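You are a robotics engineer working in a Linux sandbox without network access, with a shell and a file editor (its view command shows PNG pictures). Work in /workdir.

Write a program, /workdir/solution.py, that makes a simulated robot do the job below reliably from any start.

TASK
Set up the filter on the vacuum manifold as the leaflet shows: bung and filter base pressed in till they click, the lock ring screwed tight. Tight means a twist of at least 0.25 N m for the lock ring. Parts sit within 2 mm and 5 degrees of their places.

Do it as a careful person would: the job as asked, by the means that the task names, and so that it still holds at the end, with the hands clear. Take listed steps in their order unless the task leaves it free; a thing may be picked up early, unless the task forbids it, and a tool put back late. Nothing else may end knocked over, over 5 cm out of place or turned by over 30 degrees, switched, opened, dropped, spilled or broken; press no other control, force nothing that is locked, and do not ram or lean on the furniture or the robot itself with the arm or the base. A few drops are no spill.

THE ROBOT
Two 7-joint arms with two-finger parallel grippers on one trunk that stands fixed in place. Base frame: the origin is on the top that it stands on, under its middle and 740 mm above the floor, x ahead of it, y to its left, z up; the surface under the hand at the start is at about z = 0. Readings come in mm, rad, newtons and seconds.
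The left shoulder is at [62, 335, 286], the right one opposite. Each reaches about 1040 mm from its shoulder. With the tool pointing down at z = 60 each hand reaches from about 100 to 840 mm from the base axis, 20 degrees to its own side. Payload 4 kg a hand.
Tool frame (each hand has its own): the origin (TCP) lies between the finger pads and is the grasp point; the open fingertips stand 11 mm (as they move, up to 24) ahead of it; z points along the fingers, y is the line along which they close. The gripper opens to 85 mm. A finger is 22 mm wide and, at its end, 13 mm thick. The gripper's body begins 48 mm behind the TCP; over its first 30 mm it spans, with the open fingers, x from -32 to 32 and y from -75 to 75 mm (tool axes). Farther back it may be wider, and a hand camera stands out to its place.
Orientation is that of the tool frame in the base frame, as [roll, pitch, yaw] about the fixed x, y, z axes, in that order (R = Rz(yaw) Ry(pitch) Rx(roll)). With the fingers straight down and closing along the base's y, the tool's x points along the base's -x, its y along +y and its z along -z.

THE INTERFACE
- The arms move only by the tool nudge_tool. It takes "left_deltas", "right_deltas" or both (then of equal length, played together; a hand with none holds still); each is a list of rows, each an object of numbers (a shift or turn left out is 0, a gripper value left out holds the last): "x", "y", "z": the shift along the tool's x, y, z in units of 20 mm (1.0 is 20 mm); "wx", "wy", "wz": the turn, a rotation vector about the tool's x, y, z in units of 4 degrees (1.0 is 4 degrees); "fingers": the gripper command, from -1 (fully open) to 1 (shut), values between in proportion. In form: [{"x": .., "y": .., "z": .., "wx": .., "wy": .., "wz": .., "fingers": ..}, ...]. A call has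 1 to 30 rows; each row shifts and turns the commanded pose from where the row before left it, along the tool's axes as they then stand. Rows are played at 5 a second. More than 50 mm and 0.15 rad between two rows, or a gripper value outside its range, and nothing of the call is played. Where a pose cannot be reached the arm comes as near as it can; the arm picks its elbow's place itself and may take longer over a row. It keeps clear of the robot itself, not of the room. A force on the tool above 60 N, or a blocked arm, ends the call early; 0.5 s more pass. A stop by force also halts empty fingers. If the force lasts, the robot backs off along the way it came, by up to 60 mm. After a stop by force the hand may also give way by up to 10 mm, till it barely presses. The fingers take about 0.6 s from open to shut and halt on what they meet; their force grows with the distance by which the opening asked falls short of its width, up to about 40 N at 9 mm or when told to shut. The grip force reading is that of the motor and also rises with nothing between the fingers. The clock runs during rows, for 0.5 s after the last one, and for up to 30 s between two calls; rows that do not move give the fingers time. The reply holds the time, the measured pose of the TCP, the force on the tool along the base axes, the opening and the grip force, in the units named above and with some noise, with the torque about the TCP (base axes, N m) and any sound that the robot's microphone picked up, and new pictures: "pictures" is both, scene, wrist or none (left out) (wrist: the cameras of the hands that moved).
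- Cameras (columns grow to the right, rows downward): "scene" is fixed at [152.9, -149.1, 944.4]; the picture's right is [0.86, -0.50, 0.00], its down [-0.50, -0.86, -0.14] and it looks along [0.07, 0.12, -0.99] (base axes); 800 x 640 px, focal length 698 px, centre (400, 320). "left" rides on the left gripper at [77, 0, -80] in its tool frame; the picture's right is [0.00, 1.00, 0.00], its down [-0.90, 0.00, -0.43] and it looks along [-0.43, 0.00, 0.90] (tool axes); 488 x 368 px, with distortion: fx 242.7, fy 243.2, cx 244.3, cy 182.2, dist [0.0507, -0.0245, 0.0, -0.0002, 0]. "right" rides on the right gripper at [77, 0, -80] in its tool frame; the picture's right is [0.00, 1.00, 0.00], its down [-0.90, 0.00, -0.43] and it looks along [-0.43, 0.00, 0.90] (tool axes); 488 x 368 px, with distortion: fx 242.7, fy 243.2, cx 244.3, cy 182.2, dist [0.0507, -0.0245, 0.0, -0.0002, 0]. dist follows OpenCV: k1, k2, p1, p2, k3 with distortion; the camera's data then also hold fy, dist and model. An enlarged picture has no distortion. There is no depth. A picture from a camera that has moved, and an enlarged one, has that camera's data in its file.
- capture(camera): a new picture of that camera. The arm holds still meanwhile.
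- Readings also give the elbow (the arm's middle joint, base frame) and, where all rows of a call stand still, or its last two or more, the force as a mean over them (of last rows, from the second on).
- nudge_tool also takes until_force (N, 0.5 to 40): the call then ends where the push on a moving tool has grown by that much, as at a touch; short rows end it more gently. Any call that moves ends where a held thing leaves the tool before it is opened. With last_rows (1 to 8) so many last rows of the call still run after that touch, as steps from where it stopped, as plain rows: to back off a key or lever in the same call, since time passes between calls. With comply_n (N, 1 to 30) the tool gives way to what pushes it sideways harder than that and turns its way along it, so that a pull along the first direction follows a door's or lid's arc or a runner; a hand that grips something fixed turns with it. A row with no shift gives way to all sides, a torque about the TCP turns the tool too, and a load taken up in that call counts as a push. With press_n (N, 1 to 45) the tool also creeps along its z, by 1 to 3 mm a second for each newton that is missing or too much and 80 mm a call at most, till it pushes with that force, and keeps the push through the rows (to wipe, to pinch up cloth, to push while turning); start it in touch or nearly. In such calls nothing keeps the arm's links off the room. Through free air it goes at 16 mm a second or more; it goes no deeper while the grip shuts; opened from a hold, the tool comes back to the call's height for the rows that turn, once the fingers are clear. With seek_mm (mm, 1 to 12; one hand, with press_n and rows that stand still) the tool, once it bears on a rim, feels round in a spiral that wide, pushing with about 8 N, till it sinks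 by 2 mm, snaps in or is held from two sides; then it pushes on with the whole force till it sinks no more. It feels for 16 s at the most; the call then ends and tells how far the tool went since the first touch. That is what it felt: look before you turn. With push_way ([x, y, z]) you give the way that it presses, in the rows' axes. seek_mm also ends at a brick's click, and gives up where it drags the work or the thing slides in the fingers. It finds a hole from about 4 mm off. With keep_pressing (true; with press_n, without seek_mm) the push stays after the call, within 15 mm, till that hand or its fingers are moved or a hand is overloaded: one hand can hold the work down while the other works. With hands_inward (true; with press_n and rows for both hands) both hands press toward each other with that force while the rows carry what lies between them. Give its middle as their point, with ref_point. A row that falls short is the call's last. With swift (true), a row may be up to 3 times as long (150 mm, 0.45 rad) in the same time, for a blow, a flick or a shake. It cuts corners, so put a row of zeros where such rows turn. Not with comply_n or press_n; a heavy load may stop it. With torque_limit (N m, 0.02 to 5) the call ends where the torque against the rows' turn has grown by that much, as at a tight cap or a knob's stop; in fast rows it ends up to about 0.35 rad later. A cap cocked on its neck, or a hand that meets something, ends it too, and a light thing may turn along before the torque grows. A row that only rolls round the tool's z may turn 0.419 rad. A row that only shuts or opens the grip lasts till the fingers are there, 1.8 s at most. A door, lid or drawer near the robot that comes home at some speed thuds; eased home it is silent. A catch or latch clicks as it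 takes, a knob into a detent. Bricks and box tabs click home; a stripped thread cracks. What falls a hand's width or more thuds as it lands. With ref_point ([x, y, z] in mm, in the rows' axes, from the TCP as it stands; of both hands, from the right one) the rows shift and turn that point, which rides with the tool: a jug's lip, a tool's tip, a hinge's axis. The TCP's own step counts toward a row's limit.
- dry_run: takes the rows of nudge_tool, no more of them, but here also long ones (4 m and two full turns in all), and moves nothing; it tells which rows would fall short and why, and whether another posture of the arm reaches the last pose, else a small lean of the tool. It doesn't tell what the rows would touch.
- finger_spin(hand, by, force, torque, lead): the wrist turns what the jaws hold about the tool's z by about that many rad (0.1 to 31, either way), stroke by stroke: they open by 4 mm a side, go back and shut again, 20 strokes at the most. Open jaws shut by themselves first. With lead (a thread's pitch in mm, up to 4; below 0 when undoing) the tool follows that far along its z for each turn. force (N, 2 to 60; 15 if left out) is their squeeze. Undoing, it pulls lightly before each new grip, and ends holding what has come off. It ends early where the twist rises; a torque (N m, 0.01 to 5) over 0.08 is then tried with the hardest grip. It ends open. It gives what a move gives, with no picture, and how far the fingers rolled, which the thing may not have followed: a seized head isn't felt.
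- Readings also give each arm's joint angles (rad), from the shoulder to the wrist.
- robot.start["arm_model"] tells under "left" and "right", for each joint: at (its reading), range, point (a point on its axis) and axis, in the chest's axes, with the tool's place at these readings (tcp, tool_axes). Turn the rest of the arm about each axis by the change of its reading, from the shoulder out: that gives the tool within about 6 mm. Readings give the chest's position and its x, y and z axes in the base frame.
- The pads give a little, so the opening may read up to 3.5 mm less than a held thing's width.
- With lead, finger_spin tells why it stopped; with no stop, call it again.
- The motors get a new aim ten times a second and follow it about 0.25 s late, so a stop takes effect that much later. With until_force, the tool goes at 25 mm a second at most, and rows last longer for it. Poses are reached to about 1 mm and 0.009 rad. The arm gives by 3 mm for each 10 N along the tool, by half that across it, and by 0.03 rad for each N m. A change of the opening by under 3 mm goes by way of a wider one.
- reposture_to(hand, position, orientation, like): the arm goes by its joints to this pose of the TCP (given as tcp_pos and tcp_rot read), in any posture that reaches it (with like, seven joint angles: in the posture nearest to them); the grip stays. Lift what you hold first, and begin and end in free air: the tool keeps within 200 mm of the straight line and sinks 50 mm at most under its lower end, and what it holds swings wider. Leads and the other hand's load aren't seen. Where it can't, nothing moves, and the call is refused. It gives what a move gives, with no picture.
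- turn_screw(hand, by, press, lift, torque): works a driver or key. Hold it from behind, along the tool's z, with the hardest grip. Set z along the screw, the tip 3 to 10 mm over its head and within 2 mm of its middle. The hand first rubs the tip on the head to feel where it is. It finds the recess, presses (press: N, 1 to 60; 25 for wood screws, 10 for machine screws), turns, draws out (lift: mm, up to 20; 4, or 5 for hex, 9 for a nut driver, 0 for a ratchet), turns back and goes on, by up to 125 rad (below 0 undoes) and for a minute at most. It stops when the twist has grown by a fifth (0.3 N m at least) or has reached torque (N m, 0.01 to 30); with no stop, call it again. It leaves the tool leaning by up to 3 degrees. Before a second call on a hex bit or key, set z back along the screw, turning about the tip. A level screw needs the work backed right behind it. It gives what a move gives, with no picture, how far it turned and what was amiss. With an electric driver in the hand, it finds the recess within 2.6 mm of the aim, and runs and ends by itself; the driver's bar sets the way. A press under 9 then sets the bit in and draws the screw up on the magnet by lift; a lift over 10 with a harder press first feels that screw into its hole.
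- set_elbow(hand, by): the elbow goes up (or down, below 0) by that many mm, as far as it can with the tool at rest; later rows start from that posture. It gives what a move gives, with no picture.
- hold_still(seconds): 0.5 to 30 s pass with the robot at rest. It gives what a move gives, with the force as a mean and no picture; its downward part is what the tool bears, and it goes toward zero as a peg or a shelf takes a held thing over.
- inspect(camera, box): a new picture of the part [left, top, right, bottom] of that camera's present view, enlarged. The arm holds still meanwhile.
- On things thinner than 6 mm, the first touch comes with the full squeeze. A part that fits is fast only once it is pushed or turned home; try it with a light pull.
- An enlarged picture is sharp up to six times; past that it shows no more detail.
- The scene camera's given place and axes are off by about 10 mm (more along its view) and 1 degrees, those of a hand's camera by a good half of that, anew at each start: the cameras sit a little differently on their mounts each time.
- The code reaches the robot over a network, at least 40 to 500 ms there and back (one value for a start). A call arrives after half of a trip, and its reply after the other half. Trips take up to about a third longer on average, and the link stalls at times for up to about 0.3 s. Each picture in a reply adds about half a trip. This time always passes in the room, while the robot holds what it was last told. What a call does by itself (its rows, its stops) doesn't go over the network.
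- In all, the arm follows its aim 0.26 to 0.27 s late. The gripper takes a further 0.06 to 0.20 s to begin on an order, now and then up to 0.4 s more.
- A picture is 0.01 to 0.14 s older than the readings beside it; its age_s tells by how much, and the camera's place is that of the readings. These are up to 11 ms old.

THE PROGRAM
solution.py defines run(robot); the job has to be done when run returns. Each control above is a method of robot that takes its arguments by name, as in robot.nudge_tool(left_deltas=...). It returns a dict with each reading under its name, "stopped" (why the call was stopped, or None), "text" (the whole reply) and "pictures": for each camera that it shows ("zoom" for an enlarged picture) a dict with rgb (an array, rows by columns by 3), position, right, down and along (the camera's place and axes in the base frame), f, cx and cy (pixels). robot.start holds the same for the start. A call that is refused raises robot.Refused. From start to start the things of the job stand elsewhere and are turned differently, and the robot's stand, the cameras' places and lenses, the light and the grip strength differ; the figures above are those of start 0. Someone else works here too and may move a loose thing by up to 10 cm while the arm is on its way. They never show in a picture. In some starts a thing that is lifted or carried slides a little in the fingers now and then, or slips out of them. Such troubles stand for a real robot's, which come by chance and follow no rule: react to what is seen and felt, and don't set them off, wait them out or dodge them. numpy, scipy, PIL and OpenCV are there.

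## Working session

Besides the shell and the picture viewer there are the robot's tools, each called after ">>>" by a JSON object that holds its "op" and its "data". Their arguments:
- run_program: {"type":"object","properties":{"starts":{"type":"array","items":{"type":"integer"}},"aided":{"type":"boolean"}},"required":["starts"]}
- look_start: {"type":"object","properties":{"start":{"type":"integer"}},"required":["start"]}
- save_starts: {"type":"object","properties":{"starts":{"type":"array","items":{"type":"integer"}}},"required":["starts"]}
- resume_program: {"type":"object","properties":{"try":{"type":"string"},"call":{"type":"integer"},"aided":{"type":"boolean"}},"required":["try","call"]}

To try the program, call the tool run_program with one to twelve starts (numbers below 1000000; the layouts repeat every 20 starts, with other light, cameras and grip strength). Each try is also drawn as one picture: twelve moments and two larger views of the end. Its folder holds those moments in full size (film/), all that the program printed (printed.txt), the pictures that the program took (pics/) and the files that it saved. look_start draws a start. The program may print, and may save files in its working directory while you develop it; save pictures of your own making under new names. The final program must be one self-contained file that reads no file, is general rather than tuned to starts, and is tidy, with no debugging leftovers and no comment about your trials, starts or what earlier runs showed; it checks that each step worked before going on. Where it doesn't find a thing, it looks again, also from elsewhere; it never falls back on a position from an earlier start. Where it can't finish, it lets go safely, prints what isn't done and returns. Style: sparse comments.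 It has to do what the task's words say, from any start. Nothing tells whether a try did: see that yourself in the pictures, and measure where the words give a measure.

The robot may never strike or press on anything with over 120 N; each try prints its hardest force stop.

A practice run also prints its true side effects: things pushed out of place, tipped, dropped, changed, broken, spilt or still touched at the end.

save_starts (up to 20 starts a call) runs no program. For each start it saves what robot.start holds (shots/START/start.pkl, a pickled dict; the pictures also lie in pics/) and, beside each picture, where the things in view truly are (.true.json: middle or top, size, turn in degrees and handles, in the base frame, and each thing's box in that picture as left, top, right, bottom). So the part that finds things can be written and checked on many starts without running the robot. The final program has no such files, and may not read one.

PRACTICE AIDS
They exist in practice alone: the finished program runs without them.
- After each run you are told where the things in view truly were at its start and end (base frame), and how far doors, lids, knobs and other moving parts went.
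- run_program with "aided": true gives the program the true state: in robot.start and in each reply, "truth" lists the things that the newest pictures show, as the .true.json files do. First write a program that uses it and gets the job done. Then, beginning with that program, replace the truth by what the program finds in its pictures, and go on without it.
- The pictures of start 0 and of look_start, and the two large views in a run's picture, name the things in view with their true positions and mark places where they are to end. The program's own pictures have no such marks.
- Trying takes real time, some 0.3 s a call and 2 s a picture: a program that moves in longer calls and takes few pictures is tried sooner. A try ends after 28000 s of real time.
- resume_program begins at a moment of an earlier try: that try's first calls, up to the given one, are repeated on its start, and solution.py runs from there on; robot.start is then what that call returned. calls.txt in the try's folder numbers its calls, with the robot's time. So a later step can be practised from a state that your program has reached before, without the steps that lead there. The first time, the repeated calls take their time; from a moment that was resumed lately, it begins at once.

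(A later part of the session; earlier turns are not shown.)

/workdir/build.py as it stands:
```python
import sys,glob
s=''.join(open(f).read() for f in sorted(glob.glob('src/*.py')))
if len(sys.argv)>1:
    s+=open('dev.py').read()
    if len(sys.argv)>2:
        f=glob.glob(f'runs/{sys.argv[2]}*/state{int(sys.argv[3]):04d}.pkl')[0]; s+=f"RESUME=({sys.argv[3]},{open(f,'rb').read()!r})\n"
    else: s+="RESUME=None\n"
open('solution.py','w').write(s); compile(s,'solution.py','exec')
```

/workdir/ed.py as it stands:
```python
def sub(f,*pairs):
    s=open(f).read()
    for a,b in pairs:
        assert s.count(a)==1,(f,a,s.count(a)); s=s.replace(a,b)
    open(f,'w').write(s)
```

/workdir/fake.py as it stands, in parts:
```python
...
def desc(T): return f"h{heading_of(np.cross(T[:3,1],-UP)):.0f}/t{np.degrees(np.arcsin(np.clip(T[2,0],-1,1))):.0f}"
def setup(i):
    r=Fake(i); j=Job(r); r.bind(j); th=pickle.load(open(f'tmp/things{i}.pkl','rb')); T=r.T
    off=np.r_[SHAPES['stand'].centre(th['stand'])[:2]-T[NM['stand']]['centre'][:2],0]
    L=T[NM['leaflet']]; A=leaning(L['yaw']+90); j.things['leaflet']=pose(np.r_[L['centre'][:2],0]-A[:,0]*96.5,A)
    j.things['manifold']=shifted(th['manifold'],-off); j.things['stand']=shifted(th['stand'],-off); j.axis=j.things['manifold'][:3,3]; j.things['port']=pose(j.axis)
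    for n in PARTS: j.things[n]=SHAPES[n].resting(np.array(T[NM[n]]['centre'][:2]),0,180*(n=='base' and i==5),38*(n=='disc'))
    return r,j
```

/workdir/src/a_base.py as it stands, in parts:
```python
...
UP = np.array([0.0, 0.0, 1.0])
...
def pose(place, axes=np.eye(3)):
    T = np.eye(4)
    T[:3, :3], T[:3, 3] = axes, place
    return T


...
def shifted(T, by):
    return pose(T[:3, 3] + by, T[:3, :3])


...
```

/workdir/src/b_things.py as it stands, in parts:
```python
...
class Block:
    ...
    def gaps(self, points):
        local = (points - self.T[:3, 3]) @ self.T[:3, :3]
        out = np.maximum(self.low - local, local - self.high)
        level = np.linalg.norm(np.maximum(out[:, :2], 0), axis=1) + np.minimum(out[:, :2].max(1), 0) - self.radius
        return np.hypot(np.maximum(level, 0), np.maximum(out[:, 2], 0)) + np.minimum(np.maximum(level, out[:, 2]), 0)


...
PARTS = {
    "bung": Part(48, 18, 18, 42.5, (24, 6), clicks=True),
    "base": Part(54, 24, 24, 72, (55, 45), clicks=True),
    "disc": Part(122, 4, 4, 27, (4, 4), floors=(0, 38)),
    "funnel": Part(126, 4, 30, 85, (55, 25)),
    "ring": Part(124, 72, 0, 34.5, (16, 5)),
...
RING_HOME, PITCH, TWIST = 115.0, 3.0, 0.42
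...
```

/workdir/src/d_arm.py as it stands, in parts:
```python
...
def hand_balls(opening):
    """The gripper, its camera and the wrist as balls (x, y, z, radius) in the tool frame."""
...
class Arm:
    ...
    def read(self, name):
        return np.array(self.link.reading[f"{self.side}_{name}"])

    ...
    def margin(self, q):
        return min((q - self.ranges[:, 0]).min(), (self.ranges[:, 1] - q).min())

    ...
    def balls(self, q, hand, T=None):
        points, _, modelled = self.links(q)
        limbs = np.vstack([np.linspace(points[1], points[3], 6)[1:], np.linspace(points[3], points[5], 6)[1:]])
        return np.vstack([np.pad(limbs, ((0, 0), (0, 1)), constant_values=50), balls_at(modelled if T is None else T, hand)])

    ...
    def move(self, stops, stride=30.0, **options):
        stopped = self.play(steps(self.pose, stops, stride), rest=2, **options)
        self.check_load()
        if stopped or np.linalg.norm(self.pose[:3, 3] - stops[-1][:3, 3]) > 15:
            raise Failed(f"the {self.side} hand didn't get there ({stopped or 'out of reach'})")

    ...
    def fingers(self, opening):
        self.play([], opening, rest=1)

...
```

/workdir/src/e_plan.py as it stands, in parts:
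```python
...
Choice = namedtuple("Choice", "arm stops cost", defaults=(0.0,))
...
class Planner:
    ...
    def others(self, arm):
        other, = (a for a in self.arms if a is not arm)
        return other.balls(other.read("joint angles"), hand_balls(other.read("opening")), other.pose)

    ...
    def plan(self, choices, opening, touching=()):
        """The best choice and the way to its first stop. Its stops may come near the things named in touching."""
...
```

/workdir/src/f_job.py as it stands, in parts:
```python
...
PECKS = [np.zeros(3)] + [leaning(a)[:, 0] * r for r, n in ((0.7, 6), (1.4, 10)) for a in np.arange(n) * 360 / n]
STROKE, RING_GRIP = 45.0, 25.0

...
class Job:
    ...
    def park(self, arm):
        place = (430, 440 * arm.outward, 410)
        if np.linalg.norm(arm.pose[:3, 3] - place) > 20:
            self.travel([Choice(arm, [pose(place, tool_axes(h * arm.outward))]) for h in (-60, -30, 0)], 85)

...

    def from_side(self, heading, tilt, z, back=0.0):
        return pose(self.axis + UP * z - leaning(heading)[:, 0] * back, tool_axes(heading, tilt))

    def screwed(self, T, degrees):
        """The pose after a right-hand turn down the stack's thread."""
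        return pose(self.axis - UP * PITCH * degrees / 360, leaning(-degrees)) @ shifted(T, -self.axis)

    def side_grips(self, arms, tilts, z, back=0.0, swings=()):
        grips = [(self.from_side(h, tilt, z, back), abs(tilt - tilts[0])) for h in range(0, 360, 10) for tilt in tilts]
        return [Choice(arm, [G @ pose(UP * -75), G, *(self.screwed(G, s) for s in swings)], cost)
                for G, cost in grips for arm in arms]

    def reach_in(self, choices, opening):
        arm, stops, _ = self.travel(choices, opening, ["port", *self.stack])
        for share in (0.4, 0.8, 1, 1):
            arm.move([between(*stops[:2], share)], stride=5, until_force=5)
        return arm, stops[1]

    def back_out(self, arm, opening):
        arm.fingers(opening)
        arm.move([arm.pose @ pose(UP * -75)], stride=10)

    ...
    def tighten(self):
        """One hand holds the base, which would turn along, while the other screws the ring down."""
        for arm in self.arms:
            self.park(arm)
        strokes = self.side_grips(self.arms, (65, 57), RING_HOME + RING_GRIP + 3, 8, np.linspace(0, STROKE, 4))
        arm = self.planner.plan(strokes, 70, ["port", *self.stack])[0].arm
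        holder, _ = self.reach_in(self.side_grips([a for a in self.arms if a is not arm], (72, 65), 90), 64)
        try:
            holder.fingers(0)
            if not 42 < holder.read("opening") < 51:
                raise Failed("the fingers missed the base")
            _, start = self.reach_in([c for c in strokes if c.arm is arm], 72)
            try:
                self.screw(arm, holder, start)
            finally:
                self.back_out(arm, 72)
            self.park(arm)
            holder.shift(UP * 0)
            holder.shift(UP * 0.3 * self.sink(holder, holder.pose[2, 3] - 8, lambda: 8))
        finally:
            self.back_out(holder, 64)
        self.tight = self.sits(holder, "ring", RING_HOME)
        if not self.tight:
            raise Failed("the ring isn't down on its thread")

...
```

```bash
cd /workdir && python3 - <<'E'
from ed import sub
sub('src/f_job.py',
("STROKE, RING_GRIP = 45.0, 25.0","STROKE, RING_GRIP = 36.0, 26.0"),
('''        grips = [(self.from_side(h, tilt, z, back), abs(tilt - tilts[0])) for h in range(0, 360, 10) for tilt in tilts]
        return [Choice(arm, [G @ pose(UP * -75), G, *(self.screwed(G, s) for s in swings)], cost)
                for G, cost in grips for arm in arms]
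''','''        """The choices for reaching in at the stack, each arm from its own side, which leaves room for the other."""
        choices = []
        for arm, heading, tilt in product(arms, range(80, 201, 6), tilts):
            G = self.from_side(-arm.outward * heading, tilt, z, back)
            stops = [G @ pose(UP * -75), G, *(self.screwed(G, swing) for swing in swings)]
            choices.append(Choice(arm, stops, abs(tilt - tilts[0]) + abs(heading - 105) / 4))
        return choices
'''),
('''        strokes = self.side_grips(self.arms, (65, 57), RING_HOME + RING_GRIP + 3, 8, np.linspace(0, STROKE, 4))
        arm = self.planner.plan(strokes, 70, ["port", *self.stack])[0].arm
        holder, _ = self.reach_in(self.side_grips([a for a in self.arms if a is not arm], (72, 65), 90), 64)
''','''        holder, _ = self.reach_in(self.side_grips(self.arms, (72, 65), 90, 10), 64)
        arm, = (a for a in self.arms if a is not holder)
        strokes = self.side_grips([arm], (58, 52), RING_HOME + RING_GRIP + 3, 10, np.linspace(0, STROKE, 4))
'''),
("self.reach_in([c for c in strokes if c.arm is arm], 72)","self.reach_in(strokes, 72)"),
("def side_grips(self, arms, tilts, z, back=0.0, swings=()):","def side_grips(self, arms, tilts, z, back, swings=()):"),
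("def from_side(self, heading, tilt, z, back=0.0):","def from_side(self, heading, tilt, z, back):"),
)
E
cat > t13.py <<'E'
from fake import *
for i in map(int,sys.argv[1:]):
    r,j=setup(i); t=time.time(); out=f'{i} port {j.axis[:2].round()} '
    try:
        for a in j.arms: j.park(a)
        for n in PARTS: j.things[n]=pose(j.axis+UP*PARTS[n].seat); j.stack.append(n)
        h,G=j.reach_in(j.side_grips(j.arms,(72,65),90,10),64); h.fingers(47); out+=f'hold {h.side} {desc(G)} m{h.margin(h.read("joint angles")):.2f} '
        arm,=(a for a in j.arms if a is not h)
        strokes=j.side_grips([arm],(58,52),RING_HOME+RING_GRIP+3,10,np.linspace(0,STROKE,4))
        _,G=j.reach_in(strokes,72); gaps=[];ms=[]
        for k in range(10):
            arm.move([j.screwed(shifted(G,-3*UP),STROKE/9*k)]); B=arm.balls(arm.read('joint angles'),hand_balls(66),arm.pose); O=j.planner.others(arm); gaps.append((cdist(B[:,:3],O[:,:3])-B[:,3:]-O[:,3]).min()); ms.append(arm.margin(arm.read('joint angles')))
        out+=f'screw {desc(G)} gap {min(gaps):.0f} m{min(ms):.2f} '
        j.back_out(arm,72); j.park(arm); j.back_out(h,64); j.park(h)
        a,G=j.reach_in(j.side_grips(j.arms,(60,),80,back=24),46); out+=f'click {a.side} {desc(G)}'
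    except Failed as e: out+='FAILED '+str(e)
    print(out,f'{time.time()-t:.0f}s',flush=True)
E
export OMP_NUM_THREADS=1; (python3 t13.py 0 1 2 3 4 5 6 7 8 9 > tmp/a.txt &  python3 t13.py 10 11 12 13 14 15 16 17 18 19 > tmp/b.txt; wait); cat tmp/a.txt tmp/b.txt
```

```text
0 port [353. -34.] hold right h116/t72 m0.57 screw h-110/t58 gap 7 m0.44 click right h98/t60 12s
1 port [351.  69.] hold right h116/t72 m0.56 screw h-104/t58 gap 7 m0.39 click right h104/t60 13s
2 port [348. -31.] hold left h-116/t72 m0.43 screw h140/t58 gap 7 m0.38 click right h104/t60 9s
3 port [350.  69.] hold right h116/t72 m0.42 screw h-110/t58 gap 7 m0.48 click right h104/t60 11s
4 port [300. 120.] hold right h128/t72 m0.30 screw h-116/t58 gap 7 m0.40 click right h116/t60 11s
5 port [295.  86.] hold left h-158/t72 m0.55 screw h122/t52 gap 6 m0.10 click left h-134/t60 10s
6 port [250. -29.] hold right h122/t72 m0.42 screw h-122/t58 gap 7 m0.38 click right h116/t60 15s
7 port [348.  71.] hold right h122/t72 m0.35 screw h-110/t58 gap 7 m0.41 click right h104/t60 16s
8 port [349.  69.] hold right h116/t72 m0.43 screw h-110/t58 gap 7 m0.39 click right h104/t60 15s
9 port [347. -23.] hold left h-116/t72 m0.42 screw h134/t58 gap 7 m0.29 click right h98/t60 12s
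10 port [348.  71.] hold right h122/t72 m0.36 screw h-110/t58 gap 7 m0.47 click right h104/t60 13s
11 port [347. -30.] hold right h116/t72 m0.48 screw h-104/t58 gap 7 m0.42 click right h104/t60 14s
12 port [347. -29.] hold right h116/t72 m0.64 screw h-110/t58 gap 7 m0.40 click right h98/t60 14s
13 port [347.  70.] hold right h128/t72 m0.45 screw h-110/t58 gap 7 m0.47 click right h104/t60 14s
14 port [347.  71.] hold right h122/t72 m0.47 screw h-110/t58 gap 7 m0.46 click right h104/t60 14s
15 port [350. -30.] hold right h116/t72 m0.44 screw h-104/t58 gap 7 m0.43 click left h-98/t60 14s
16 port [346.  69.] hold right h122/t72 m0.34 screw h-110/t58 gap 7 m0.46 click right h110/t60 13s
17 port [344.  70.] hold right h122/t72 m0.41 screw h-110/t58 gap 7 m0.20 click right h116/t60 14s
18 port [352.  71.] hold right h122/t72 m0.50 screw h-110/t58 gap 7 m0.48 click right h104/t60 12s
19 port [298.  20.] hold left h-116/t72 m0.48 screw h152/t58 gap 7 m0.44 click right h110/t60 11s
```

```bash
cd /workdir && python3 build.py dev 033 239 && ls runs/033*/ -d
```

```text
runs/033_start36/
```

>>> {"op": "resume_program", "data": {"try": "033_start36", "call": 239, "aided": true}}

```text
start 36: the program crashed; ended at 570 s after 0 calls; force stops 0; side effects: mf funnel is still touched; picture: runs/034_start36/film.png
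truly, at the start (base frame, mm): sintered filter disc middle [312.0, -151.0, 42.0], turned -64.0 degrees; filter funnel middle [344.0, 217.0, 43.0], turned -66.0 degrees; rubber bung middle [208.0, 183.0, 15.0], turned -78.0 degrees; filter base middle [246.0, 10.0, 36.0], turned -27.0 degrees; lock ring middle [428.0, 13.0, 11.0], turned 68.0 degrees; filter parts stand middle [343.0, -136.0, 19.0], turned -64.0 degrees; clear case cover middle [422.0, 465.0, 52.0], turned -90.0 degrees; test vial middle [295.0, 420.0, 31.0], turned -90.0 degrees; filter leaflet middle [588.0, 73.0, 133.0], turned -91.0 degrees; black vial cap middle [235.0, 420.0, 7.0], turned -90.0 degrees; test vial middle [295.0, 490.0, 31.0], turned -90.0 degrees; black vial cap middle [235.0, 490.0, 7.0], turned -90.0 degrees; test vial middle [295.0, 560.0, 31.0], turned -90.0 degrees
truly, at the end (base frame, mm): sintered filter disc middle [350.0, 71.0, 126.0], turned -34.0 degrees; filter funnel middle [392.0, 72.0, 254.0], turned -79.0 degrees; rubber bung middle [350.0, 70.0, 63.0], turned -113.0 degrees; filter base middle [350.0, 70.0, 90.0], turned -57.0 degrees; lock ring middle [428.0, -6.0, 11.0], turned 68.0 degrees; filter leaflet middle [588.0, 73.0, 133.0], turned -91.0 degrees; filter parts stand middle [343.0, -136.0, 19.0], turned -64.0 degrees; clear case cover middle [422.0, 465.0, 52.0], turned -90.0 degrees; test vial middle [295.0, 420.0, 31.0], turned -90.0 degrees; test vial middle [295.0, 490.0, 31.0], turned -90.0 degrees; test vial middle [295.0, 560.0, 31.0], turned -90.0 degrees; black vial cap middle [235.0, 420.0, 7.0], turned -90.0 degrees; black vial cap middle [235.0, 490.0, 7.0], turned -90.0 degrees; black vial cap middle [235.0, 560.0, 7.0], turned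 -90.0 degrees
Traceback (most recent call last):
  File "solution.py", line 1133, in run
    j=Job(robot); DEV['job']=j
  File "solution.py", line 641, in __init__
    self.arms = [Arm(self.link, side) for side in ("left", "right")]
                 ~~~^^^^^^^^^^^^^^^^^
  File "solution.py", line 404, in __init__
    self.lens = start["pictures"][side]
                ~~~~~~~~~~~~~~~~~^^^^^^
KeyError: 'left'
```

```bash
cd /workdir && grep -n "=== step" runs/033*/log.txt; sed -n '1,6p;230,245p' runs/033*/calls.txt; wc -l runs/033*/calls.txt; cat runs/034*/calls.txt | tail -3; cat runs/033*/printed.txt | tail
```

```text
1:[0 0s cpu1] === step; stack [] []
61:[33 88s cpu27] === step; stack [] []
84:[39 130s cpu53] === step; stack [] []
149:[87 235s cpu75] === step; stack ['bung'] ['snap']
222:[138 352s cpu104] === step; stack ['bung', 'base'] ['snap', 'snap', 'pop']
260:[168 418s cpu119] === step; stack ['bung', 'base', 'disc'] ['snap', 'snap', 'pop']
298:[200 490s cpu134] === step; stack ['bung', 'base', 'disc', 'funnel'] ['snap', 'snap', 'pop']
341:[239 578s cpu143] === step; stack ['bung', 'base', 'disc', 'funnel', 'ring'] ['snap', 'snap', 'pop']
351:[250 626s cpu159] === step; stack ['bung', 'base', 'disc', 'funnel', 'ring'] ['snap', 'snap', 'pop']
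361:[259 664s cpu174] === step; stack ['bung', 'base', 'disc', 'funnel', 'ring'] ['snap', 'snap', 'pop']
371:[268 705s cpu192] === step; stack ['bung', 'base', 'disc', 'funnel', 'ring'] ['snap', 'snap', 'pop']
381:[277 745s cpu209] === step; stack ['bung', 'base', 'disc', 'funnel', 'ring'] ['snap', 'snap', 'pop']
391:[286 785s cpu227] === step; stack ['bung', 'base', 'disc', 'funnel', 'ring'] ['snap', 'snap', 'pop']
401:[295 825s cpu244] === step; stack ['bung', 'base', 'disc', 'funnel', 'ring'] ['snap', 'snap', 'pop']
411:[304 865s cpu262] === step; stack ['bung', 'base', 'disc', 'funnel', 'ring'] ['snap', 'snap', 'pop']
421:[313 903s cpu277] === step; stack ['bung', 'base', 'disc', 'funnel', 'ring'] ['snap', 'snap', 'pop']
431:[322 944s cpu296] === step; stack ['bung', 'base', 'disc', 'funnel', 'ring'] ['snap', 'snap', 'pop']
1 5.4 s nudge_tool
2 9.8 s nudge_tool
3 11.3 s nudge_tool
4 12.9 s nudge_tool
5 15.4 s nudge_tool
6 17.5 s nudge_tool
230 564.0 s nudge_tool
231 565.5 s nudge_tool
232 567.2 s nudge_tool
233 568.8 s nudge_tool
234 570.3 s nudge_tool
235 571.9 s nudge_tool
236 573.1 s nudge_tool
237 574.8 s nudge_tool
238 578.1 s nudge_tool
239 578.3 s inspect
240 584.1 s nudge_tool
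241 599.6 s nudge_tool
242 607.3 s reposture_to
243 610.5 s nudge_tool
244 613.1 s nudge_tool
245 615.4 s nudge_tool
331 runs/033_start36/calls.txt
237 566.4 s nudge_tool
238 569.6 s nudge_tool
239 569.8 s inspect
Trouble: there is no free way for the hand.
Trouble: there is no free way for the hand.
Trouble: there is no free way for the hand.
Trouble: there is no free way for the hand.
Trouble: there is no free way for the hand.
Trouble: there is no free way for the hand.
Trouble: there is no free way for the hand.
Trouble: there is no free way for the hand.
Not done: the ring isn't tight; the bung or the base isn't clicked in.
sounds ['snap', 'snap', 'pop'] calls 331 pics 42 cpu 312 time 982.5
```

View /workdir/runs/034_start36/film.png

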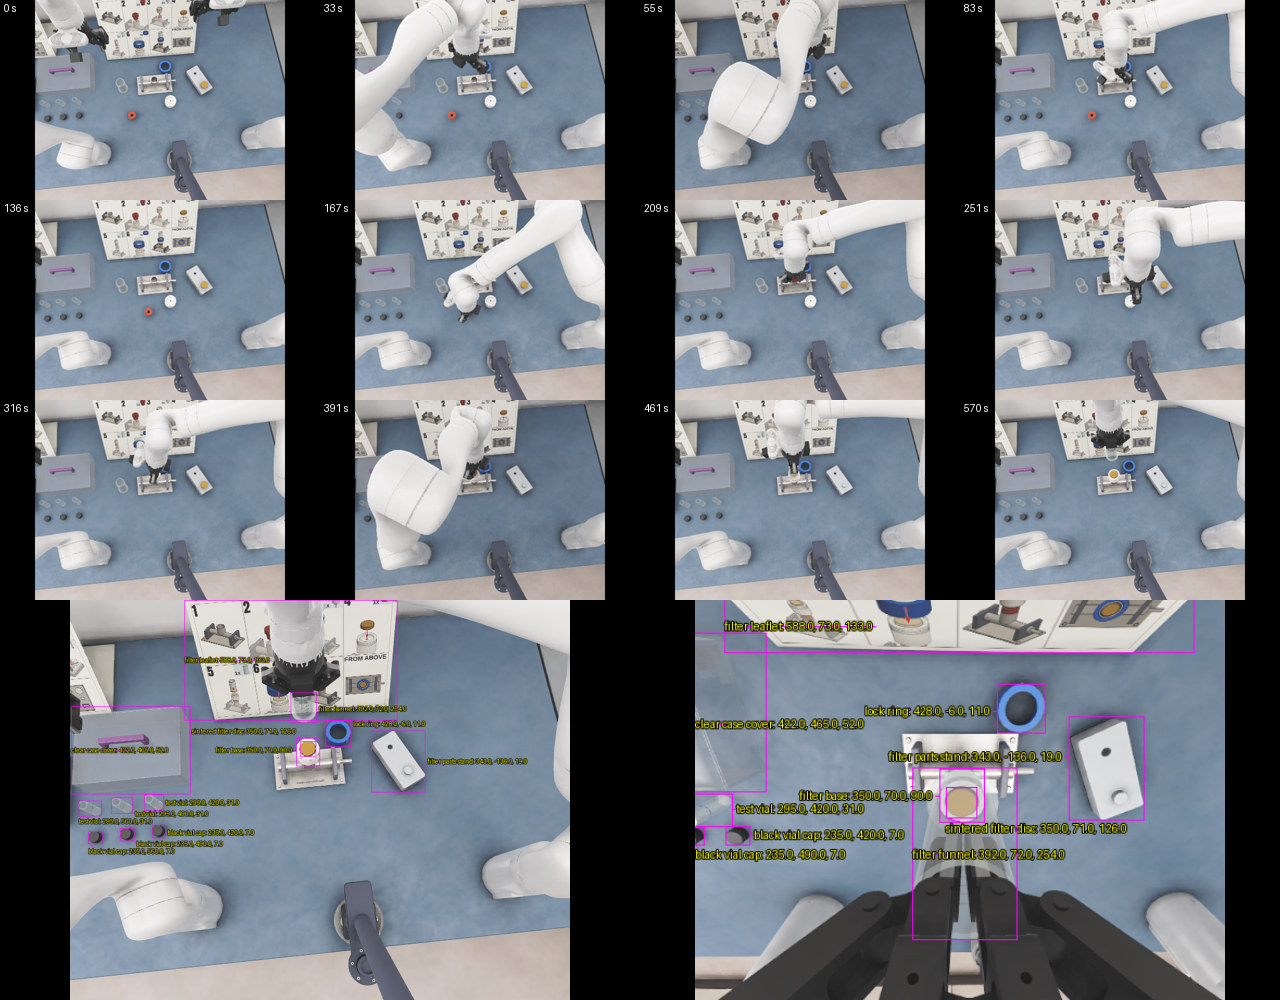

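```bash
cd /workdir && python3 build.py dev
```

```text
(no output)
```

>>> {"op": "run_program", "data": {"starts": [36,20], "aided": true}}

```text
start 36: the program ran to its end; ended at 412 s after 140 calls; force stops 0; side effects: none; picture: runs/035_start36/film.png
truly, at the start (base frame, mm): sintered filter disc middle [312.0, -151.0, 42.0], turned -64.0 degrees; filter funnel middle [344.0, 217.0, 43.0], turned -66.0 degrees; rubber bung middle [208.0, 183.0, 15.0], turned -78.0 degrees; filter base middle [246.0, 10.0, 36.0], turned -27.0 degrees; lock ring middle [428.0, 13.0, 11.0], turned 68.0 degrees; filter parts stand middle [343.0, -136.0, 19.0], turned -64.0 degrees; clear case cover middle [422.0, 465.0, 52.0], turned -90.0 degrees; test vial middle [295.0, 420.0, 31.0], turned -90.0 degrees; filter leaflet middle [588.0, 73.0, 133.0], turned -91.0 degrees; black vial cap middle [235.0, 420.0, 7.0], turned -90.0 degrees; test vial middle [295.0, 490.0, 31.0], turned -90.0 degrees; black vial cap middle [235.0, 490.0, 7.0], turned -90.0 degrees; test vial middle [295.0, 560.0, 31.0], turned -90.0 degrees
truly, at the end (base frame, mm): sintered filter disc middle [312.0, -151.0, 42.0], turned -64.0 degrees; filter funnel middle [344.0, 217.0, 43.0], turned -66.0 degrees; rubber bung middle [350.0, 70.0, 63.0], turned -63.0 degrees; filter base middle [350.0, 70.0, 90.0], turned -43.0 degrees; lock ring middle [428.0, 13.0, 11.0], turned 68.0 degrees; clear case cover middle [422.0, 465.0, 52.0], turned -90.0 degrees; test vial middle [295.0, 420.0, 31.0], turned -90.0 degrees; test vial middle [295.0, 490.0, 31.0], turned -90.0 degrees; test vial middle [295.0, 560.0, 31.0], turned -90.0 degrees; black vial cap middle [235.0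, 420.0, 7.0], turned -90.0 degrees; black vial cap middle [235.0, 490.0, 7.0], turned -90.0 degrees
Trouble: the base is no longer where it was.
Trouble: there is no free way for the hand.
Trouble: there is no free way for the hand.
Trouble: there is no free way for the hand.
Trouble: there is no free way for the hand.
Trouble: there is no free way for the hand.
Trouble: there is no free way for the hand.
Trouble: there is no free way for the hand.
Trouble: there is no free way for the hand.
Trouble: there is no free way for the hand.
Trouble: there is no free way for the hand.
Not done: the disc isn't on; the funnel isn't on; the ring isn't on; the ring isn't tight; the bung or the base isn't clicked in.
sounds ['snap', 'snap', 'pop'] calls 140 pics 37 cpu 165 time 395.1

start 20: the program ran to its end; ended at 1175 s after 514 calls; force stops 0; side effects: none; picture: runs/035_start20/film.png
truly, at the start (base frame, mm): sintered filter disc middle [395.0, -166.0, 42.0], turned -74.0 degrees; filter funnel middle [373.0, 174.0, 43.0], turned -150.0 degrees; rubber bung middle [423.0, -4.0, 15.0], turned -34.0 degrees; filter base middle [297.0, -256.0, 36.0], turned -77.0 degrees; lock ring middle [219.0, 44.0, 11.0], turned 55.0 degrees; clear case cover middle [422.0, 365.0, 52.0], turned -90.0 degrees; filter leaflet middle [624.0, -30.0, 133.0], turned -90.0 degrees; filter parts stand middle [428.0, -156.0, 19.0], turned -74.0 degrees; test vial middle [295.0, 320.0, 31.0], turned -90.0 degrees; test vial middle [295.0, 390.0, 31.0], turned -90.0 degrees; black vial cap middle [235.0, 320.0, 7.0], turned -90.0 degrees; black vial cap middle [235.0, 390.0, 7.0], turned -90.0 degrees; test vial middle [295.0, 460.0, 31.0], turned -90.0 degrees
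truly, at the end (base frame, mm): sintered filter disc middle [395.0, -166.0, 42.0], turned -74.0 degrees; filter funnel middle [373.0, 174.0, 43.0], turned -150.0 degrees; rubber bung middle [142.0, 143.0, 15.0], turned -107.0 degrees; filter base middle [142.0, 143.0, 42.0], turned -33.0 degrees; lock ring middle [219.0, 44.0, 11.0], turned 55.0 degrees; black vial cap middle [235.0, 320.0, 7.0], turned -90.0 degrees; test vial middle [295.0, 320.0, 31.0], turned -90.0 degrees; black vial cap middle [235.0, 390.0, 7.0], turned -90.0 degrees; test vial middle [295.0, 390.0, 31.0], turned -90.0 degrees; black vial cap middle [235.0, 460.0, 7.0], turned -90.0 degrees; test vial middle [295.0, 460.0, 31.0], turned -90.0 degrees; clear case cover middle [422.0, 365.0, 52.0], turned -90.0 degrees; filter parts stand middle [428.0, -156.0, 19.0], turned -74.0 degrees; kit leaflet middle [634.0, 640.0, 133.0], turned -90.0 degrees
Trouble: the base doesn't sit right.
Trouble: the base doesn't go on.
Trouble: the right hand didn't get there (stopped in row 4 (right hand): the force on the tool changed by as much as was asked; the commanded pose now lies on the row's line, as far along as the tool got).
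Trouble: the base is no longer where it was.
Trouble: the base is no longer where it was.
Trouble: the base is no longer where it was.
Trouble: the base is no longer where it was.
Trouble: the base is no longer where it was.
Trouble: the base is no longer where it was.
Trouble: the base is no longer where it was.
Trouble: the base is no longer where it was.
Not done: the base isn't on; the disc isn't on; the funnel isn't on; the ring isn't on; the ring isn't tight; the bung or the base isn't clicked in.
sounds ['snap', 'snap', 'pop'] calls 514 pics 56 cpu 224 time 1174.9
```

```bash
cd /workdir && sed -n '60,400p' runs/035_start36/log.txt | grep -v "^\[.*     shift" | cut -c1-230 | head -150
```

```text
[37 136s cpu68]   adjust_cameras [349.93  70.03  66.  ] miss [0.11 0.   0.08 0.09 0.14 0.1  0.29 0.07 0.09 0.03 0.05 0.17] [ 5.41  5.86 -7.17] [-0.47  0.12 -0.31] [-2.39  2.82 -6.17] [-0.05  0.51  0.05] 0.5s
[37 136s cpu68] === step; stack [] []
[37 136s cpu69]   plan right [ 430. -440.  410.] h30 t0 way [410] from q [ 0.47  0.76 -0.85  1.21  0.55  1.41  1.08] 0.7s
[38 145s cpu69] take bung
[39 145s cpu77]    search stand 0.83 [ 343.95 -135.72   -0.  ] tilt 0 7.3s ([343.0, -136.0, 19.0], 0)
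[39 145s cpu78]    search bung 0.83 [208.61 182.86  15.  ] tilt 0 1.4s ([208.0, 183.0, 15.0], 0)
[39 145s cpu81]    search base 0.79 [246.9    9.82  36.  ] tilt 0 2.7s ([246.0, 10.0, 36.0], 0)
[39 145s cpu82]    search disc 0.83 [ 324.5  -160.59    4.  ] tilt 0 0.9s ([312.0, -151.0, 42.0], 0)
[39 145s cpu85]    search funnel 0.69 [345.16 217.48  42.5 ] tilt 0 2.8s ([344.0, 217.0, 43.0], 0)
[39 145s cpu86]    search ring 0.76 [429.08  12.9   10.5 ] tilt 0 1.3s ([428.0, 13.0, 11.0], 0)
[39 145s cpu86]   noticed ['stand', 'bung', 'base', 'disc', 'funnel', 'ring']
[39 145s cpu90]   plan right [209. 183.  78.] h75 t0 way [78] from q [-0.61  0.19 -0.4   1.33  0.07  1.63  0.74] 4.2s
[39 145s cpu92]   plan right [209. 183. 250.] h75 t0 way [250] from q [-0.61  0.19 -0.4   1.33  0.07  1.63  0.74] 1.1s
[41 174s cpu92]    fit bung 0.83 [208.11 182.73  15.  ] moved [-0.5  -0.13  0.  ] tilt 0.0 ([208.0, 183.0, 15.0], 0)
[41 174s cpu94]    search bung 0.83 [208.13 182.75  15.  ] tilt 0 1.4s ([208.0, 183.0, 15.0], 0)
[41 174s cpu94]    fit base 0.80 [246.65  10.04  36.  ] moved [-0.24  0.22  0.  ] tilt 0.0 ([246.0, 10.0, 36.0], 0)
[41 174s cpu94]    fit funnel 0.68 [344.62 217.04  42.5 ] moved [-0.53 -0.44  0.  ] tilt 0.0 ([344.0, 217.0, 43.0], 0)
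[41 174s cpu94]    fit ring 0.77 [428.66  12.13  10.5 ] moved [-0.42 -0.77  0.  ] tilt 0.0 ([428.0, 13.0, 11.0], 0)
[41 174s cpu96]    search stand 0.40 [329.52  93.06   0.  ] tilt 0 1.4s ([343.0, -136.0, 19.0], 0)
[41 174s cpu96]   noticed ['bung', 'base', 'funnel', 'ring']
[41 174s cpu97]   plan right [208. 183.  78.] h60 t0 way [78] from q [ 0.87  0.71 -0.83  1.23  0.51  1.41 -0.35] 1.0s
[43 182s cpu97]    fit bung 0.86 [208.47 182.62  15.  ] moved [ 0.36 -0.11  0.  ] tilt 0.0 ([208.0, 183.0, 15.0], 0)
[48 191s cpu97]   fingers right 0 -> 33.0 28.8 at [208.4 183.3  43.4] F [-0.04  0.09  0.  ] 0.0s
[50 194s cpu97] put_on right
[50 194s cpu98]   plan right [350.  71. 154.] h75 t0 way [154] from q [ 0.9   0.81 -0.7   1.44  0.56  1.09 -0.66] 1.3s
[53 200s cpu99]    fit bung 0.64 [350.25  70.1  127.63] moved [ 0.46 -0.12  0.53] tilt 0.1 ([350.0, 70.0, 127.0], 0)
[53 200s cpu99]    fit bung 0.65 [350.25  70.1  127.61] moved [ 0.45 -0.13  2.51] tilt 0.1 ([350.0, 70.0, 127.0], 0)
[53 200s cpu99]   gauge bung foot [-0.68  0.   43.4 ] -> [-0.69  0.47 42.89] turned 0.0
[60 216s cpu99]    ! ['heard: snap', "stopped in row 10 (right hand): the force on the tool changed by as much as was asked; the commanded pose now lies on the row's line, as far along as "]
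[62 219s cpu99]    ! ["stopped in row 3 (right hand): the force on the tool changed by as much as was asked; the commanded pose now lies on the row's line, as far along as t"]
[68 228s cpu99]   sink push 8.4 at [350.2  70.7  91.5] over 5.1 F [ 0.72 -0.26  7.93] foot-axis [ 0.65  0.03 48.61] 0.1s
[68 228s cpu99] let_go right
[70 232s cpu99]   fingers right 46 -> 46.1 0.1 at [350.2  70.8  91.5] F [ 0.14 -0.01  0.21] 0.0s
[71 234s cpu100]   plan right [372. 109. 124.] h60 t0 way [124] from q [ 0.47  0.76 -0.81  1.58  0.61  1.06 -0.14] 1.0s
[73 236s cpu101]    fit bung 0.82 [350.33  69.88  63.73] moved [ 0.4  -0.15  0.73] tilt 0.4 ([350.0, 70.0, 63.0], 0)
[73 236s cpu101]    fit bung 0.82 [350.34  69.89  63.75] moved [ 0.41 -0.14 -1.25] tilt 0.4 ([350.0, 70.0, 63.0], 0)
[73 236s cpu101]    fit bung 0.82 [350.34  69.9   63.76] moved [ 0.41 -0.13 -3.24] tilt 0.4 ([350.0, 70.0, 63.0], 0)
[73 236s cpu101]   sits bung True [ 0.32 -0.17  0.76] tilt 0.4 1.7s
[73 236s cpu101] === step; stack ['bung'] ['snap']
[73 236s cpu102]   plan right [ 430. -440.  410.] h0 t0 way [410] from q [ 0.57  0.83 -0.71  1.42  0.56  1.1  -0.33] 0.9s
[74 244s cpu102] take base
[75 244s cpu103]    fit stand 0.83 [ 343.96 -135.7    -0.  ] moved [ 0.01  0.02 -0.  ] tilt 0.0 ([343.0, -136.0, 19.0], 0)
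[75 244s cpu103]    fit base 0.79 [246.89   9.83  36.  ] moved [ 0.24 -0.21  0.  ] tilt 0.0 ([246.0, 10.0, 36.0], 0)
[75 244s cpu105]    search base 0.79 [246.86   9.83  36.  ] tilt 0 2.1s ([246.0, 10.0, 36.0], 0)
[75 244s cpu105]    fit disc 0.81 [ 324.62 -160.43    4.  ] moved [0.12 0.16 0.  ] tilt 0.0 ([312.0, -151.0, 42.0], 0)
[75 244s cpu105]    fit funnel 0.68 [345.17 217.49  42.5 ] moved [ 0.55  0.45 -0.  ] tilt 0.0 ([344.0, 217.0, 43.0], 0)
[75 244s cpu105]    fit ring 0.77 [429.07  12.91  10.5 ] moved [0.41 0.78 0.  ] tilt 0.0 ([428.0, 13.0, 11.0], 0)
[75 244s cpu105]   noticed ['stand', 'base', 'disc', 'funnel', 'ring']
[75 244s cpu107]   plan right [247.  10. 120.] h30 t0 way [120] from q [-0.7   0.21 -0.53  1.32  0.1   1.64  0.19] 1.6s
[75 244s cpu108]   plan right [247.  10. 250.] h30 t0 way [250] from q [-0.7   0.21 -0.53  1.32  0.1   1.64  0.19] 0.5s
[77 254s cpu108]    fit base 0.84 [247.28   9.87  36.  ] moved [0.39 0.05 0.  ] tilt 0.0 ([246.0, 10.0, 36.0], 0)
[77 254s cpu110]    search base 0.84 [247.28   9.87  36.  ] tilt 0 1.5s ([246.0, 10.0, 36.0], 0)
[77 254s cpu110]    search disc 0.77 [ 312.62 -151.51   42.  ] tilt 0 0.5s ([312.0, -151.0, 42.0], 0)
[77 254s cpu112]    search funnel 0.24 [249.98  11.48  42.5 ] tilt 180 1.6s ([344.0, 217.0, 43.0], 0)
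[77 254s cpu112]    fit stand 0.82 [ 343.97 -136.38   -0.  ] moved [ 0.02 -0.68  0.  ] tilt 0.0 ([343.0, -136.0, 19.0], 0)
[77 254s cpu112]   noticed ['base', 'disc', 'stand']
[77 254s cpu113]   plan right [247.  10. 120.] h45 t0 way [120] from q [ 0.38  0.41 -0.94  1.74  0.35  1.18 -0.9 ] 1.0s
[79 263s cpu114] FAILED in take the base is no longer where it was
[79 263s cpu114] === step; stack ['bung'] ['snap']
[79 263s cpu115]   plan right [ 430. -440.  410.] h0 t0 way [410] from q [ 0.48  0.61 -0.85  1.96  0.62  0.85 -0.88] 0.8s
[80 269s cpu115] take base
[81 269s cpu115]    fit stand 0.83 [ 343.95 -135.7    -0.  ] moved [-0.02  0.68 -0.  ] tilt 0.0 ([343.0, -136.0, 19.0], 0)
[81 269s cpu118]    search base 0.41 [ 302.7  -144.84   36.  ] tilt 0 3.0s ([288.0, -52.0, 24.0], 90)
[81 269s cpu139]    search base 0.68 [288.66 -51.76  23.45] tilt 90 20.7s ([288.0, -52.0, 24.0], 90)
[81 269s cpu139]    fit disc 0.76 [ 312.39 -151.15   42.  ] moved [-0.23  0.36  0.  ] tilt 0.0 ([312.0, -151.0, 42.0], 0)
[81 269s cpu139]    fit funnel 0.68 [345.18 217.5   42.5 ] moved [ 0.    0.01 -0.  ] tilt 0.0 ([344.0, 217.0, 43.0], 0)
[81 269s cpu139]    fit ring 0.79 [429.09  12.91  10.5 ] moved [0.02 0.   0.  ] tilt 0.0 ([428.0, 13.0, 11.0], 0)
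[81 269s cpu139]   noticed ['stand', 'base', 'disc', 'funnel', 'ring']
[81 269s cpu141]   plan right [274. -30.  95.] h124 t-30 way [95] from q [-0.88  0.26 -0.8   1.31  0.18  1.66  0.11] 1.3s
[81 269s cpu142]   plan right [289. -52. 250.] h120 t0 way [250] from q [-0.88  0.26 -0.8   1.31  0.18  1.66  0.11] 1.1s
[83 302s cpu142]    fit base 0.69 [287.97 -51.34  23.45] moved [-0.69  0.42  0.  ] tilt 90.0 ([288.0, -52.0, 24.0], 90)
[83 302s cpu144]    search base 0.29 [ 303.47 -137.81   36.  ] tilt 0 1.5s ([288.0, -52.0, 24.0], 90)
[83 302s cpu144]    fit disc 0.77 [ 311.77 -150.88   42.  ] moved [-0.62  0.28  0.  ] tilt 0.0 ([312.0, -151.0, 42.0], 0)
[83 302s cpu145]    search funnel 0.24 [ 299.95 -126.24   42.5 ] tilt 180 1.4s ([344.0, 217.0, 43.0], 0)
[83 302s cpu145]    fit ring 0.73 [428.7   13.07  10.5 ] moved [-0.39  0.17  0.  ] tilt 0.0 ([428.0, 13.0, 11.0], 0)
[83 302s cpu145]    fit stand 0.81 [ 343.47 -135.81    0.  ] moved [-0.48 -0.11  0.  ] tilt 0.0 ([343.0, -136.0, 19.0], 0)
[83 302s cpu145]   noticed ['base', 'disc', 'ring', 'stand']
[83 302s cpu147]   plan right [273. -29.  95.] h124 t-30 way [95] from q [-0.01  0.45 -1.23  1.82  0.45  1.2   0.73] 1.3s
[85 309s cpu147]    fit base 0.66 [287.71 -50.97  23.45] moved [-0.25  0.37  0.  ] tilt 90.0 ([288.0, -52.0, 24.0], 90)
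[90 319s cpu147]   fingers right 0 -> 46.4 28.4 at [273.1 -28.4  37. ] F [-0.17 -0.11  0.03] 0.0s
[92 323s cpu147] put_on right
[92 323s cpu148]   plan right [354.  57. 186.] h109 t60 way [263, 263, 186] from q [ 0.79  0.79 -0.79  1.79  0.84  1.39  0.2 ] 1.1s
[95 331s cpu148]    fit base 0.76 [350.65  69.19 160.61] moved [ 0.75 -1.42  0.93] tilt 0.3 ([350.0, 71.0, 159.0], 0)
[95 331s cpu149]    fit base 0.46 [350.03  69.81 158.15] moved [ 0.13 -0.79  0.47] tilt 0.3 ([350.0, 71.0, 159.0], 0)
[95 331s cpu149]    fit base 0.46 [350.28  70.03 156.08] moved [ 0.38 -0.57  0.39] tilt 0.3 ([350.0, 71.0, 159.0], 0)
[95 331s cpu149]    fit base 0.37 [349.9   70.47 153.75] moved [-0.   -0.13  0.07] tilt 0.3 ([350.0, 71.0, 159.0], 0)
[95 331s cpu149]    fit base 0.32 [349.84  71.15 151.37] moved [-0.06  0.55 -0.32] tilt 0.3 ([350.0, 71.0, 159.0], 0)
[95 331s cpu149]    fit base 0.31 [349.87  70.9  149.51] moved [-0.03  0.3  -0.17] tilt 0.3 ([350.0, 71.0, 159.0], 0)
[95 331s cpu149]    fit base 0.29 [349.71  71.38 147.21] moved [-0.19  0.78 -0.47] tilt 0.3 ([350.0, 71.0, 159.0], 0)
[95 331s cpu149]   gauge base foot [-47.36  -0.    43.53] -> [-47.37   0.24  41.69] turned 0.0
[101 341s cpu149]    ! ["stopped in row 4 (right hand): the force on the tool changed by as much as was asked; the commanded pose now lies on the row's line, as far along as t"]
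[103 344s cpu149]    ! ["stopped in row 2 (right hand): the force on the tool changed by as much as was asked; the commanded pose now lies on the row's line, as far along as t"]
[105 347s cpu149]    ! ["stopped in row 2 (right hand): the force on the tool changed by as much as was asked; the commanded pose now lies on the row's line, as far along as t"]
[107 350s cpu149]    ! ["stopped in row 2 (right hand): the force on the tool changed by as much as was asked; the commanded pose now lies on the row's line, as far along as t"]
[109 352s cpu149]    ! ["stopped in row 2 (right hand): the force on the tool changed by as much as was asked; the commanded pose now lies on the row's line, as far along as t"]
[111 355s cpu149]    ! ["stopped in row 3 (right hand): the force on the tool changed by as much as was asked; the commanded pose now lies on the row's line, as far along as t"]
[115 364s cpu149]    ! ["stopped in row 15 (right hand): the force on the tool changed by as much as was asked; the commanded pose now lies on the row's line, as far along as "]
[117 368s cpu149]    ! ['heard: snap, pop', "stopped in row 9 (right hand): the force on the tool changed by as much as was asked; the commanded pose now lies on the row's line, as far along as t"]
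[124 379s cpu149]   sink push 9.1 at [354.7  57.1 117.5] over 6.0 F [-0.62 -0.98  8.08] foot-axis [ 1.04 -1.29 55.59] 0.1s
[124 379s cpu149] let_go right
[126 383s cpu149]   fingers right 59 -> 58.9 0.0 at [354.7  56.9 117.5] F [ 0.06  0.21 -0.08] 0.0s
[127 385s cpu150]   plan right [318. 102. 173.] h135 t0 way [173] from q [-0.4   1.22 -1.31  1.98  0.26  0.4   1.26] 0.7s
[129 389s cpu150]    fit base 0.80 [349.97  70.3   91.47] moved [0.03 0.27 1.47] tilt 0.3 ([350.0, 70.0, 90.0], 0)
[129 389s cpu150]    fit base 0.80 [349.96  70.29  91.47] moved [ 0.03  0.26 -0.53] tilt 0.3 ([350.0, 70.0, 90.0], 0)
[129 389s cpu150]    fit base 0.80 [349.96  70.29  91.48] moved [ 0.03  0.26 -2.52] tilt 0.3 ([350.0, 70.0, 90.0], 0)
[129 389s cpu150]   sits base True [0.11 0.11 1.47] tilt 0.3 1.0s
[129 389s cpu150] === step; stack ['bung', 'base'] ['snap', 'snap', 'pop']
[129 389s cpu150]   plan right [ 430. -440.  410.] h30 t0 way [410] from q [ 0.57  0.73 -0.82  1.49  0.56  1.17  0.87] 0.4s
[130 395s cpu150] take disc
[131 395s cpu151]    fit stand 0.83 [ 343.95 -135.7     0.  ] moved [ 0.48  0.1  -0.  ] tilt 0.0 ([343.0, -136.0, 19.0], 0)
[131 395s cpu151]    fit disc 0.75 [ 312.39 -151.16   42.  ] moved [ 0.62 -0.28  0.  ] tilt 0.0 ([312.0, -151.0, 42.0], 0)
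[131 395s cpu152]    search disc 0.81 [ 324.54 -160.61    4.  ] tilt 0 0.6s ([312.0, -151.0, 42.0], 0)
[131 395s cpu152]    fit funnel 0.68 [345.17 217.49  42.5 ] moved [-0.   -0.01 -0.  ] tilt 0.0 ([344.0, 217.0, 43.0], 0)
[131 395s cpu152]    fit ring 0.76 [429.07  12.91  10.5 ] moved [ 0.37 -0.16  0.  ] tilt 0.0 ([428.0, 13.0, 11.0], 0)
[131 395s cpu152]   noticed ['stand', 'disc', 'funnel', 'ring']
[131 395s cpu152] FAILED in plan there is no free way for the hand
[131 395s cpu152] FAILED in take there is no free way for the hand
[131 395s cpu152] === step; stack ['bung', 'base'] ['snap', 'snap', 'pop']
[131 395s cpu152] take disc
[132 395s cpu152]    fit stand 0.83 [ 343.96 -135.7    -0.  ] moved [ 0.01  0.   -0.  ] tilt 0.0 ([343.0, -136.0, 19.0], 0)
[132 395s cpu152]    fit disc 0.81 [ 324.66 -160.42    4.  ] moved [0.11 0.18 0.  ] tilt 0.0 ([312.0, -151.0, 42.0], 0)
[132 395s cpu153]    search disc 0.81 [ 324.66 -160.42    4.  ] tilt 0 0.5s ([312.0, -151.0, 42.0], 0)
[132 395s cpu153]    fit funnel 0.68 [345.18 217.49  42.5 ] moved [ 0.  0. -0.] tilt 0.0 ([344.0, 217.0, 43.0], 0)
[132 395s cpu153]    fit ring 0.77 [429.06  12.9   10.5 ] moved [-0.01 -0.01  0.  ] tilt 0.0 ([428.0, 13.0, 11.0], 0)
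[132 395s cpu153]   noticed ['stand', 'disc', 'funnel', 'ring']
[132 395s cpu153] FAILED in plan there is no free way for the hand
[132 395s cpu153] FAILED in take there is no free way for the hand
[132 395s cpu153] === step; stack ['bung', 'base'] ['snap', 'snap', 'pop']
[132 395s cpu153] take disc
[133 395s cpu154]    fit stand 0.83 [ 343.95 -135.7    -0.  ] moved [-0.01  0.   -0.  ] tilt 0.0 ([343.0, -136.0, 19.0], 0)
[133 395s cpu154]    fit disc 0.80 [ 324.65 -160.44    4.  ] moved [-0.01 -0.02  0.  ] tilt 0.0 ([312.0, -151.0, 42.0], 0)
[133 395s cpu154]    search disc 0.81 [ 324.44 -160.72    4.  ] tilt 0 0.5s ([312.0, -151.0, 42.0], 0)
[133 395s cpu154]    fit funnel 0.68 [345.18 217.49  42.5 ] moved [-0.   -0.01 -0.  ] tilt 0.0 ([344.0, 217.0, 43.0], 0)
[133 395s cpu155]    fit ring 0.77 [429.06  12.9   10.5 ] moved [0.   0.01 0.  ] tilt 0.0 ([428.0, 13.0, 11.0], 0)
[133 395s cpu155]   noticed ['stand', 'disc', 'funnel', 'ring']
[133 395s cpu155] FAILED in plan there is no free way for the hand
[133 395s cpu155] FAILED in take there is no free way for the hand
[133 395s cpu155] === step; stack ['bung', 'base'] ['snap', 'snap', 'pop']
[133 395s cpu155] take disc
[134 395s cpu155]    fit stand 0.83 [ 343.96 -135.7    -0.  ] moved [ 0.01  0.   -0.  ] tilt 0.0 ([343.0, -136.0, 19.0], 0)
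[134 395s cpu155]    fit disc 0.80 [ 324.65 -160.44    4.  ] moved [0.22 0.29 0.  ] tilt 0.0 ([312.0, -151.0, 42.0], 0)
[134 395s cpu156]    search disc 0.81 [ 324.66 -160.42    4.  ] tilt 0 0.5s ([312.0, -151.0, 42.0], 0)
[134 395s cpu156]    fit funnel 0.68 [345.17 217.49  42.5 ] moved [-0.  0. -0.] tilt 0.0 ([344.0, 217.0, 43.0], 0)
[134 395s cpu156]    fit ring 0.78 [429.09  12.91  10.5 ] moved [0.03 0.   0.  ] tilt 0.0 ([428.0, 13.0, 11.0], 0)
[134 395s cpu156]   noticed ['stand', 'disc', 'funnel', 'ring']
[134 395s cpu156] FAILED in plan there is no free way for the hand
[134 395s cpu156] FAILED in take there is no free way for the hand
[134 395s cpu156] === step; stack ['bung', 'base'] ['snap', 'snap', 'pop']
[134 395s cpu156] take disc
[135 395s cpu157]    fit stand 0.83 [ 343.96 -135.7    -0.  ] moved [-0. -0. -0.] tilt 0.0 ([343.0, -136.0, 19.0], 0)
```

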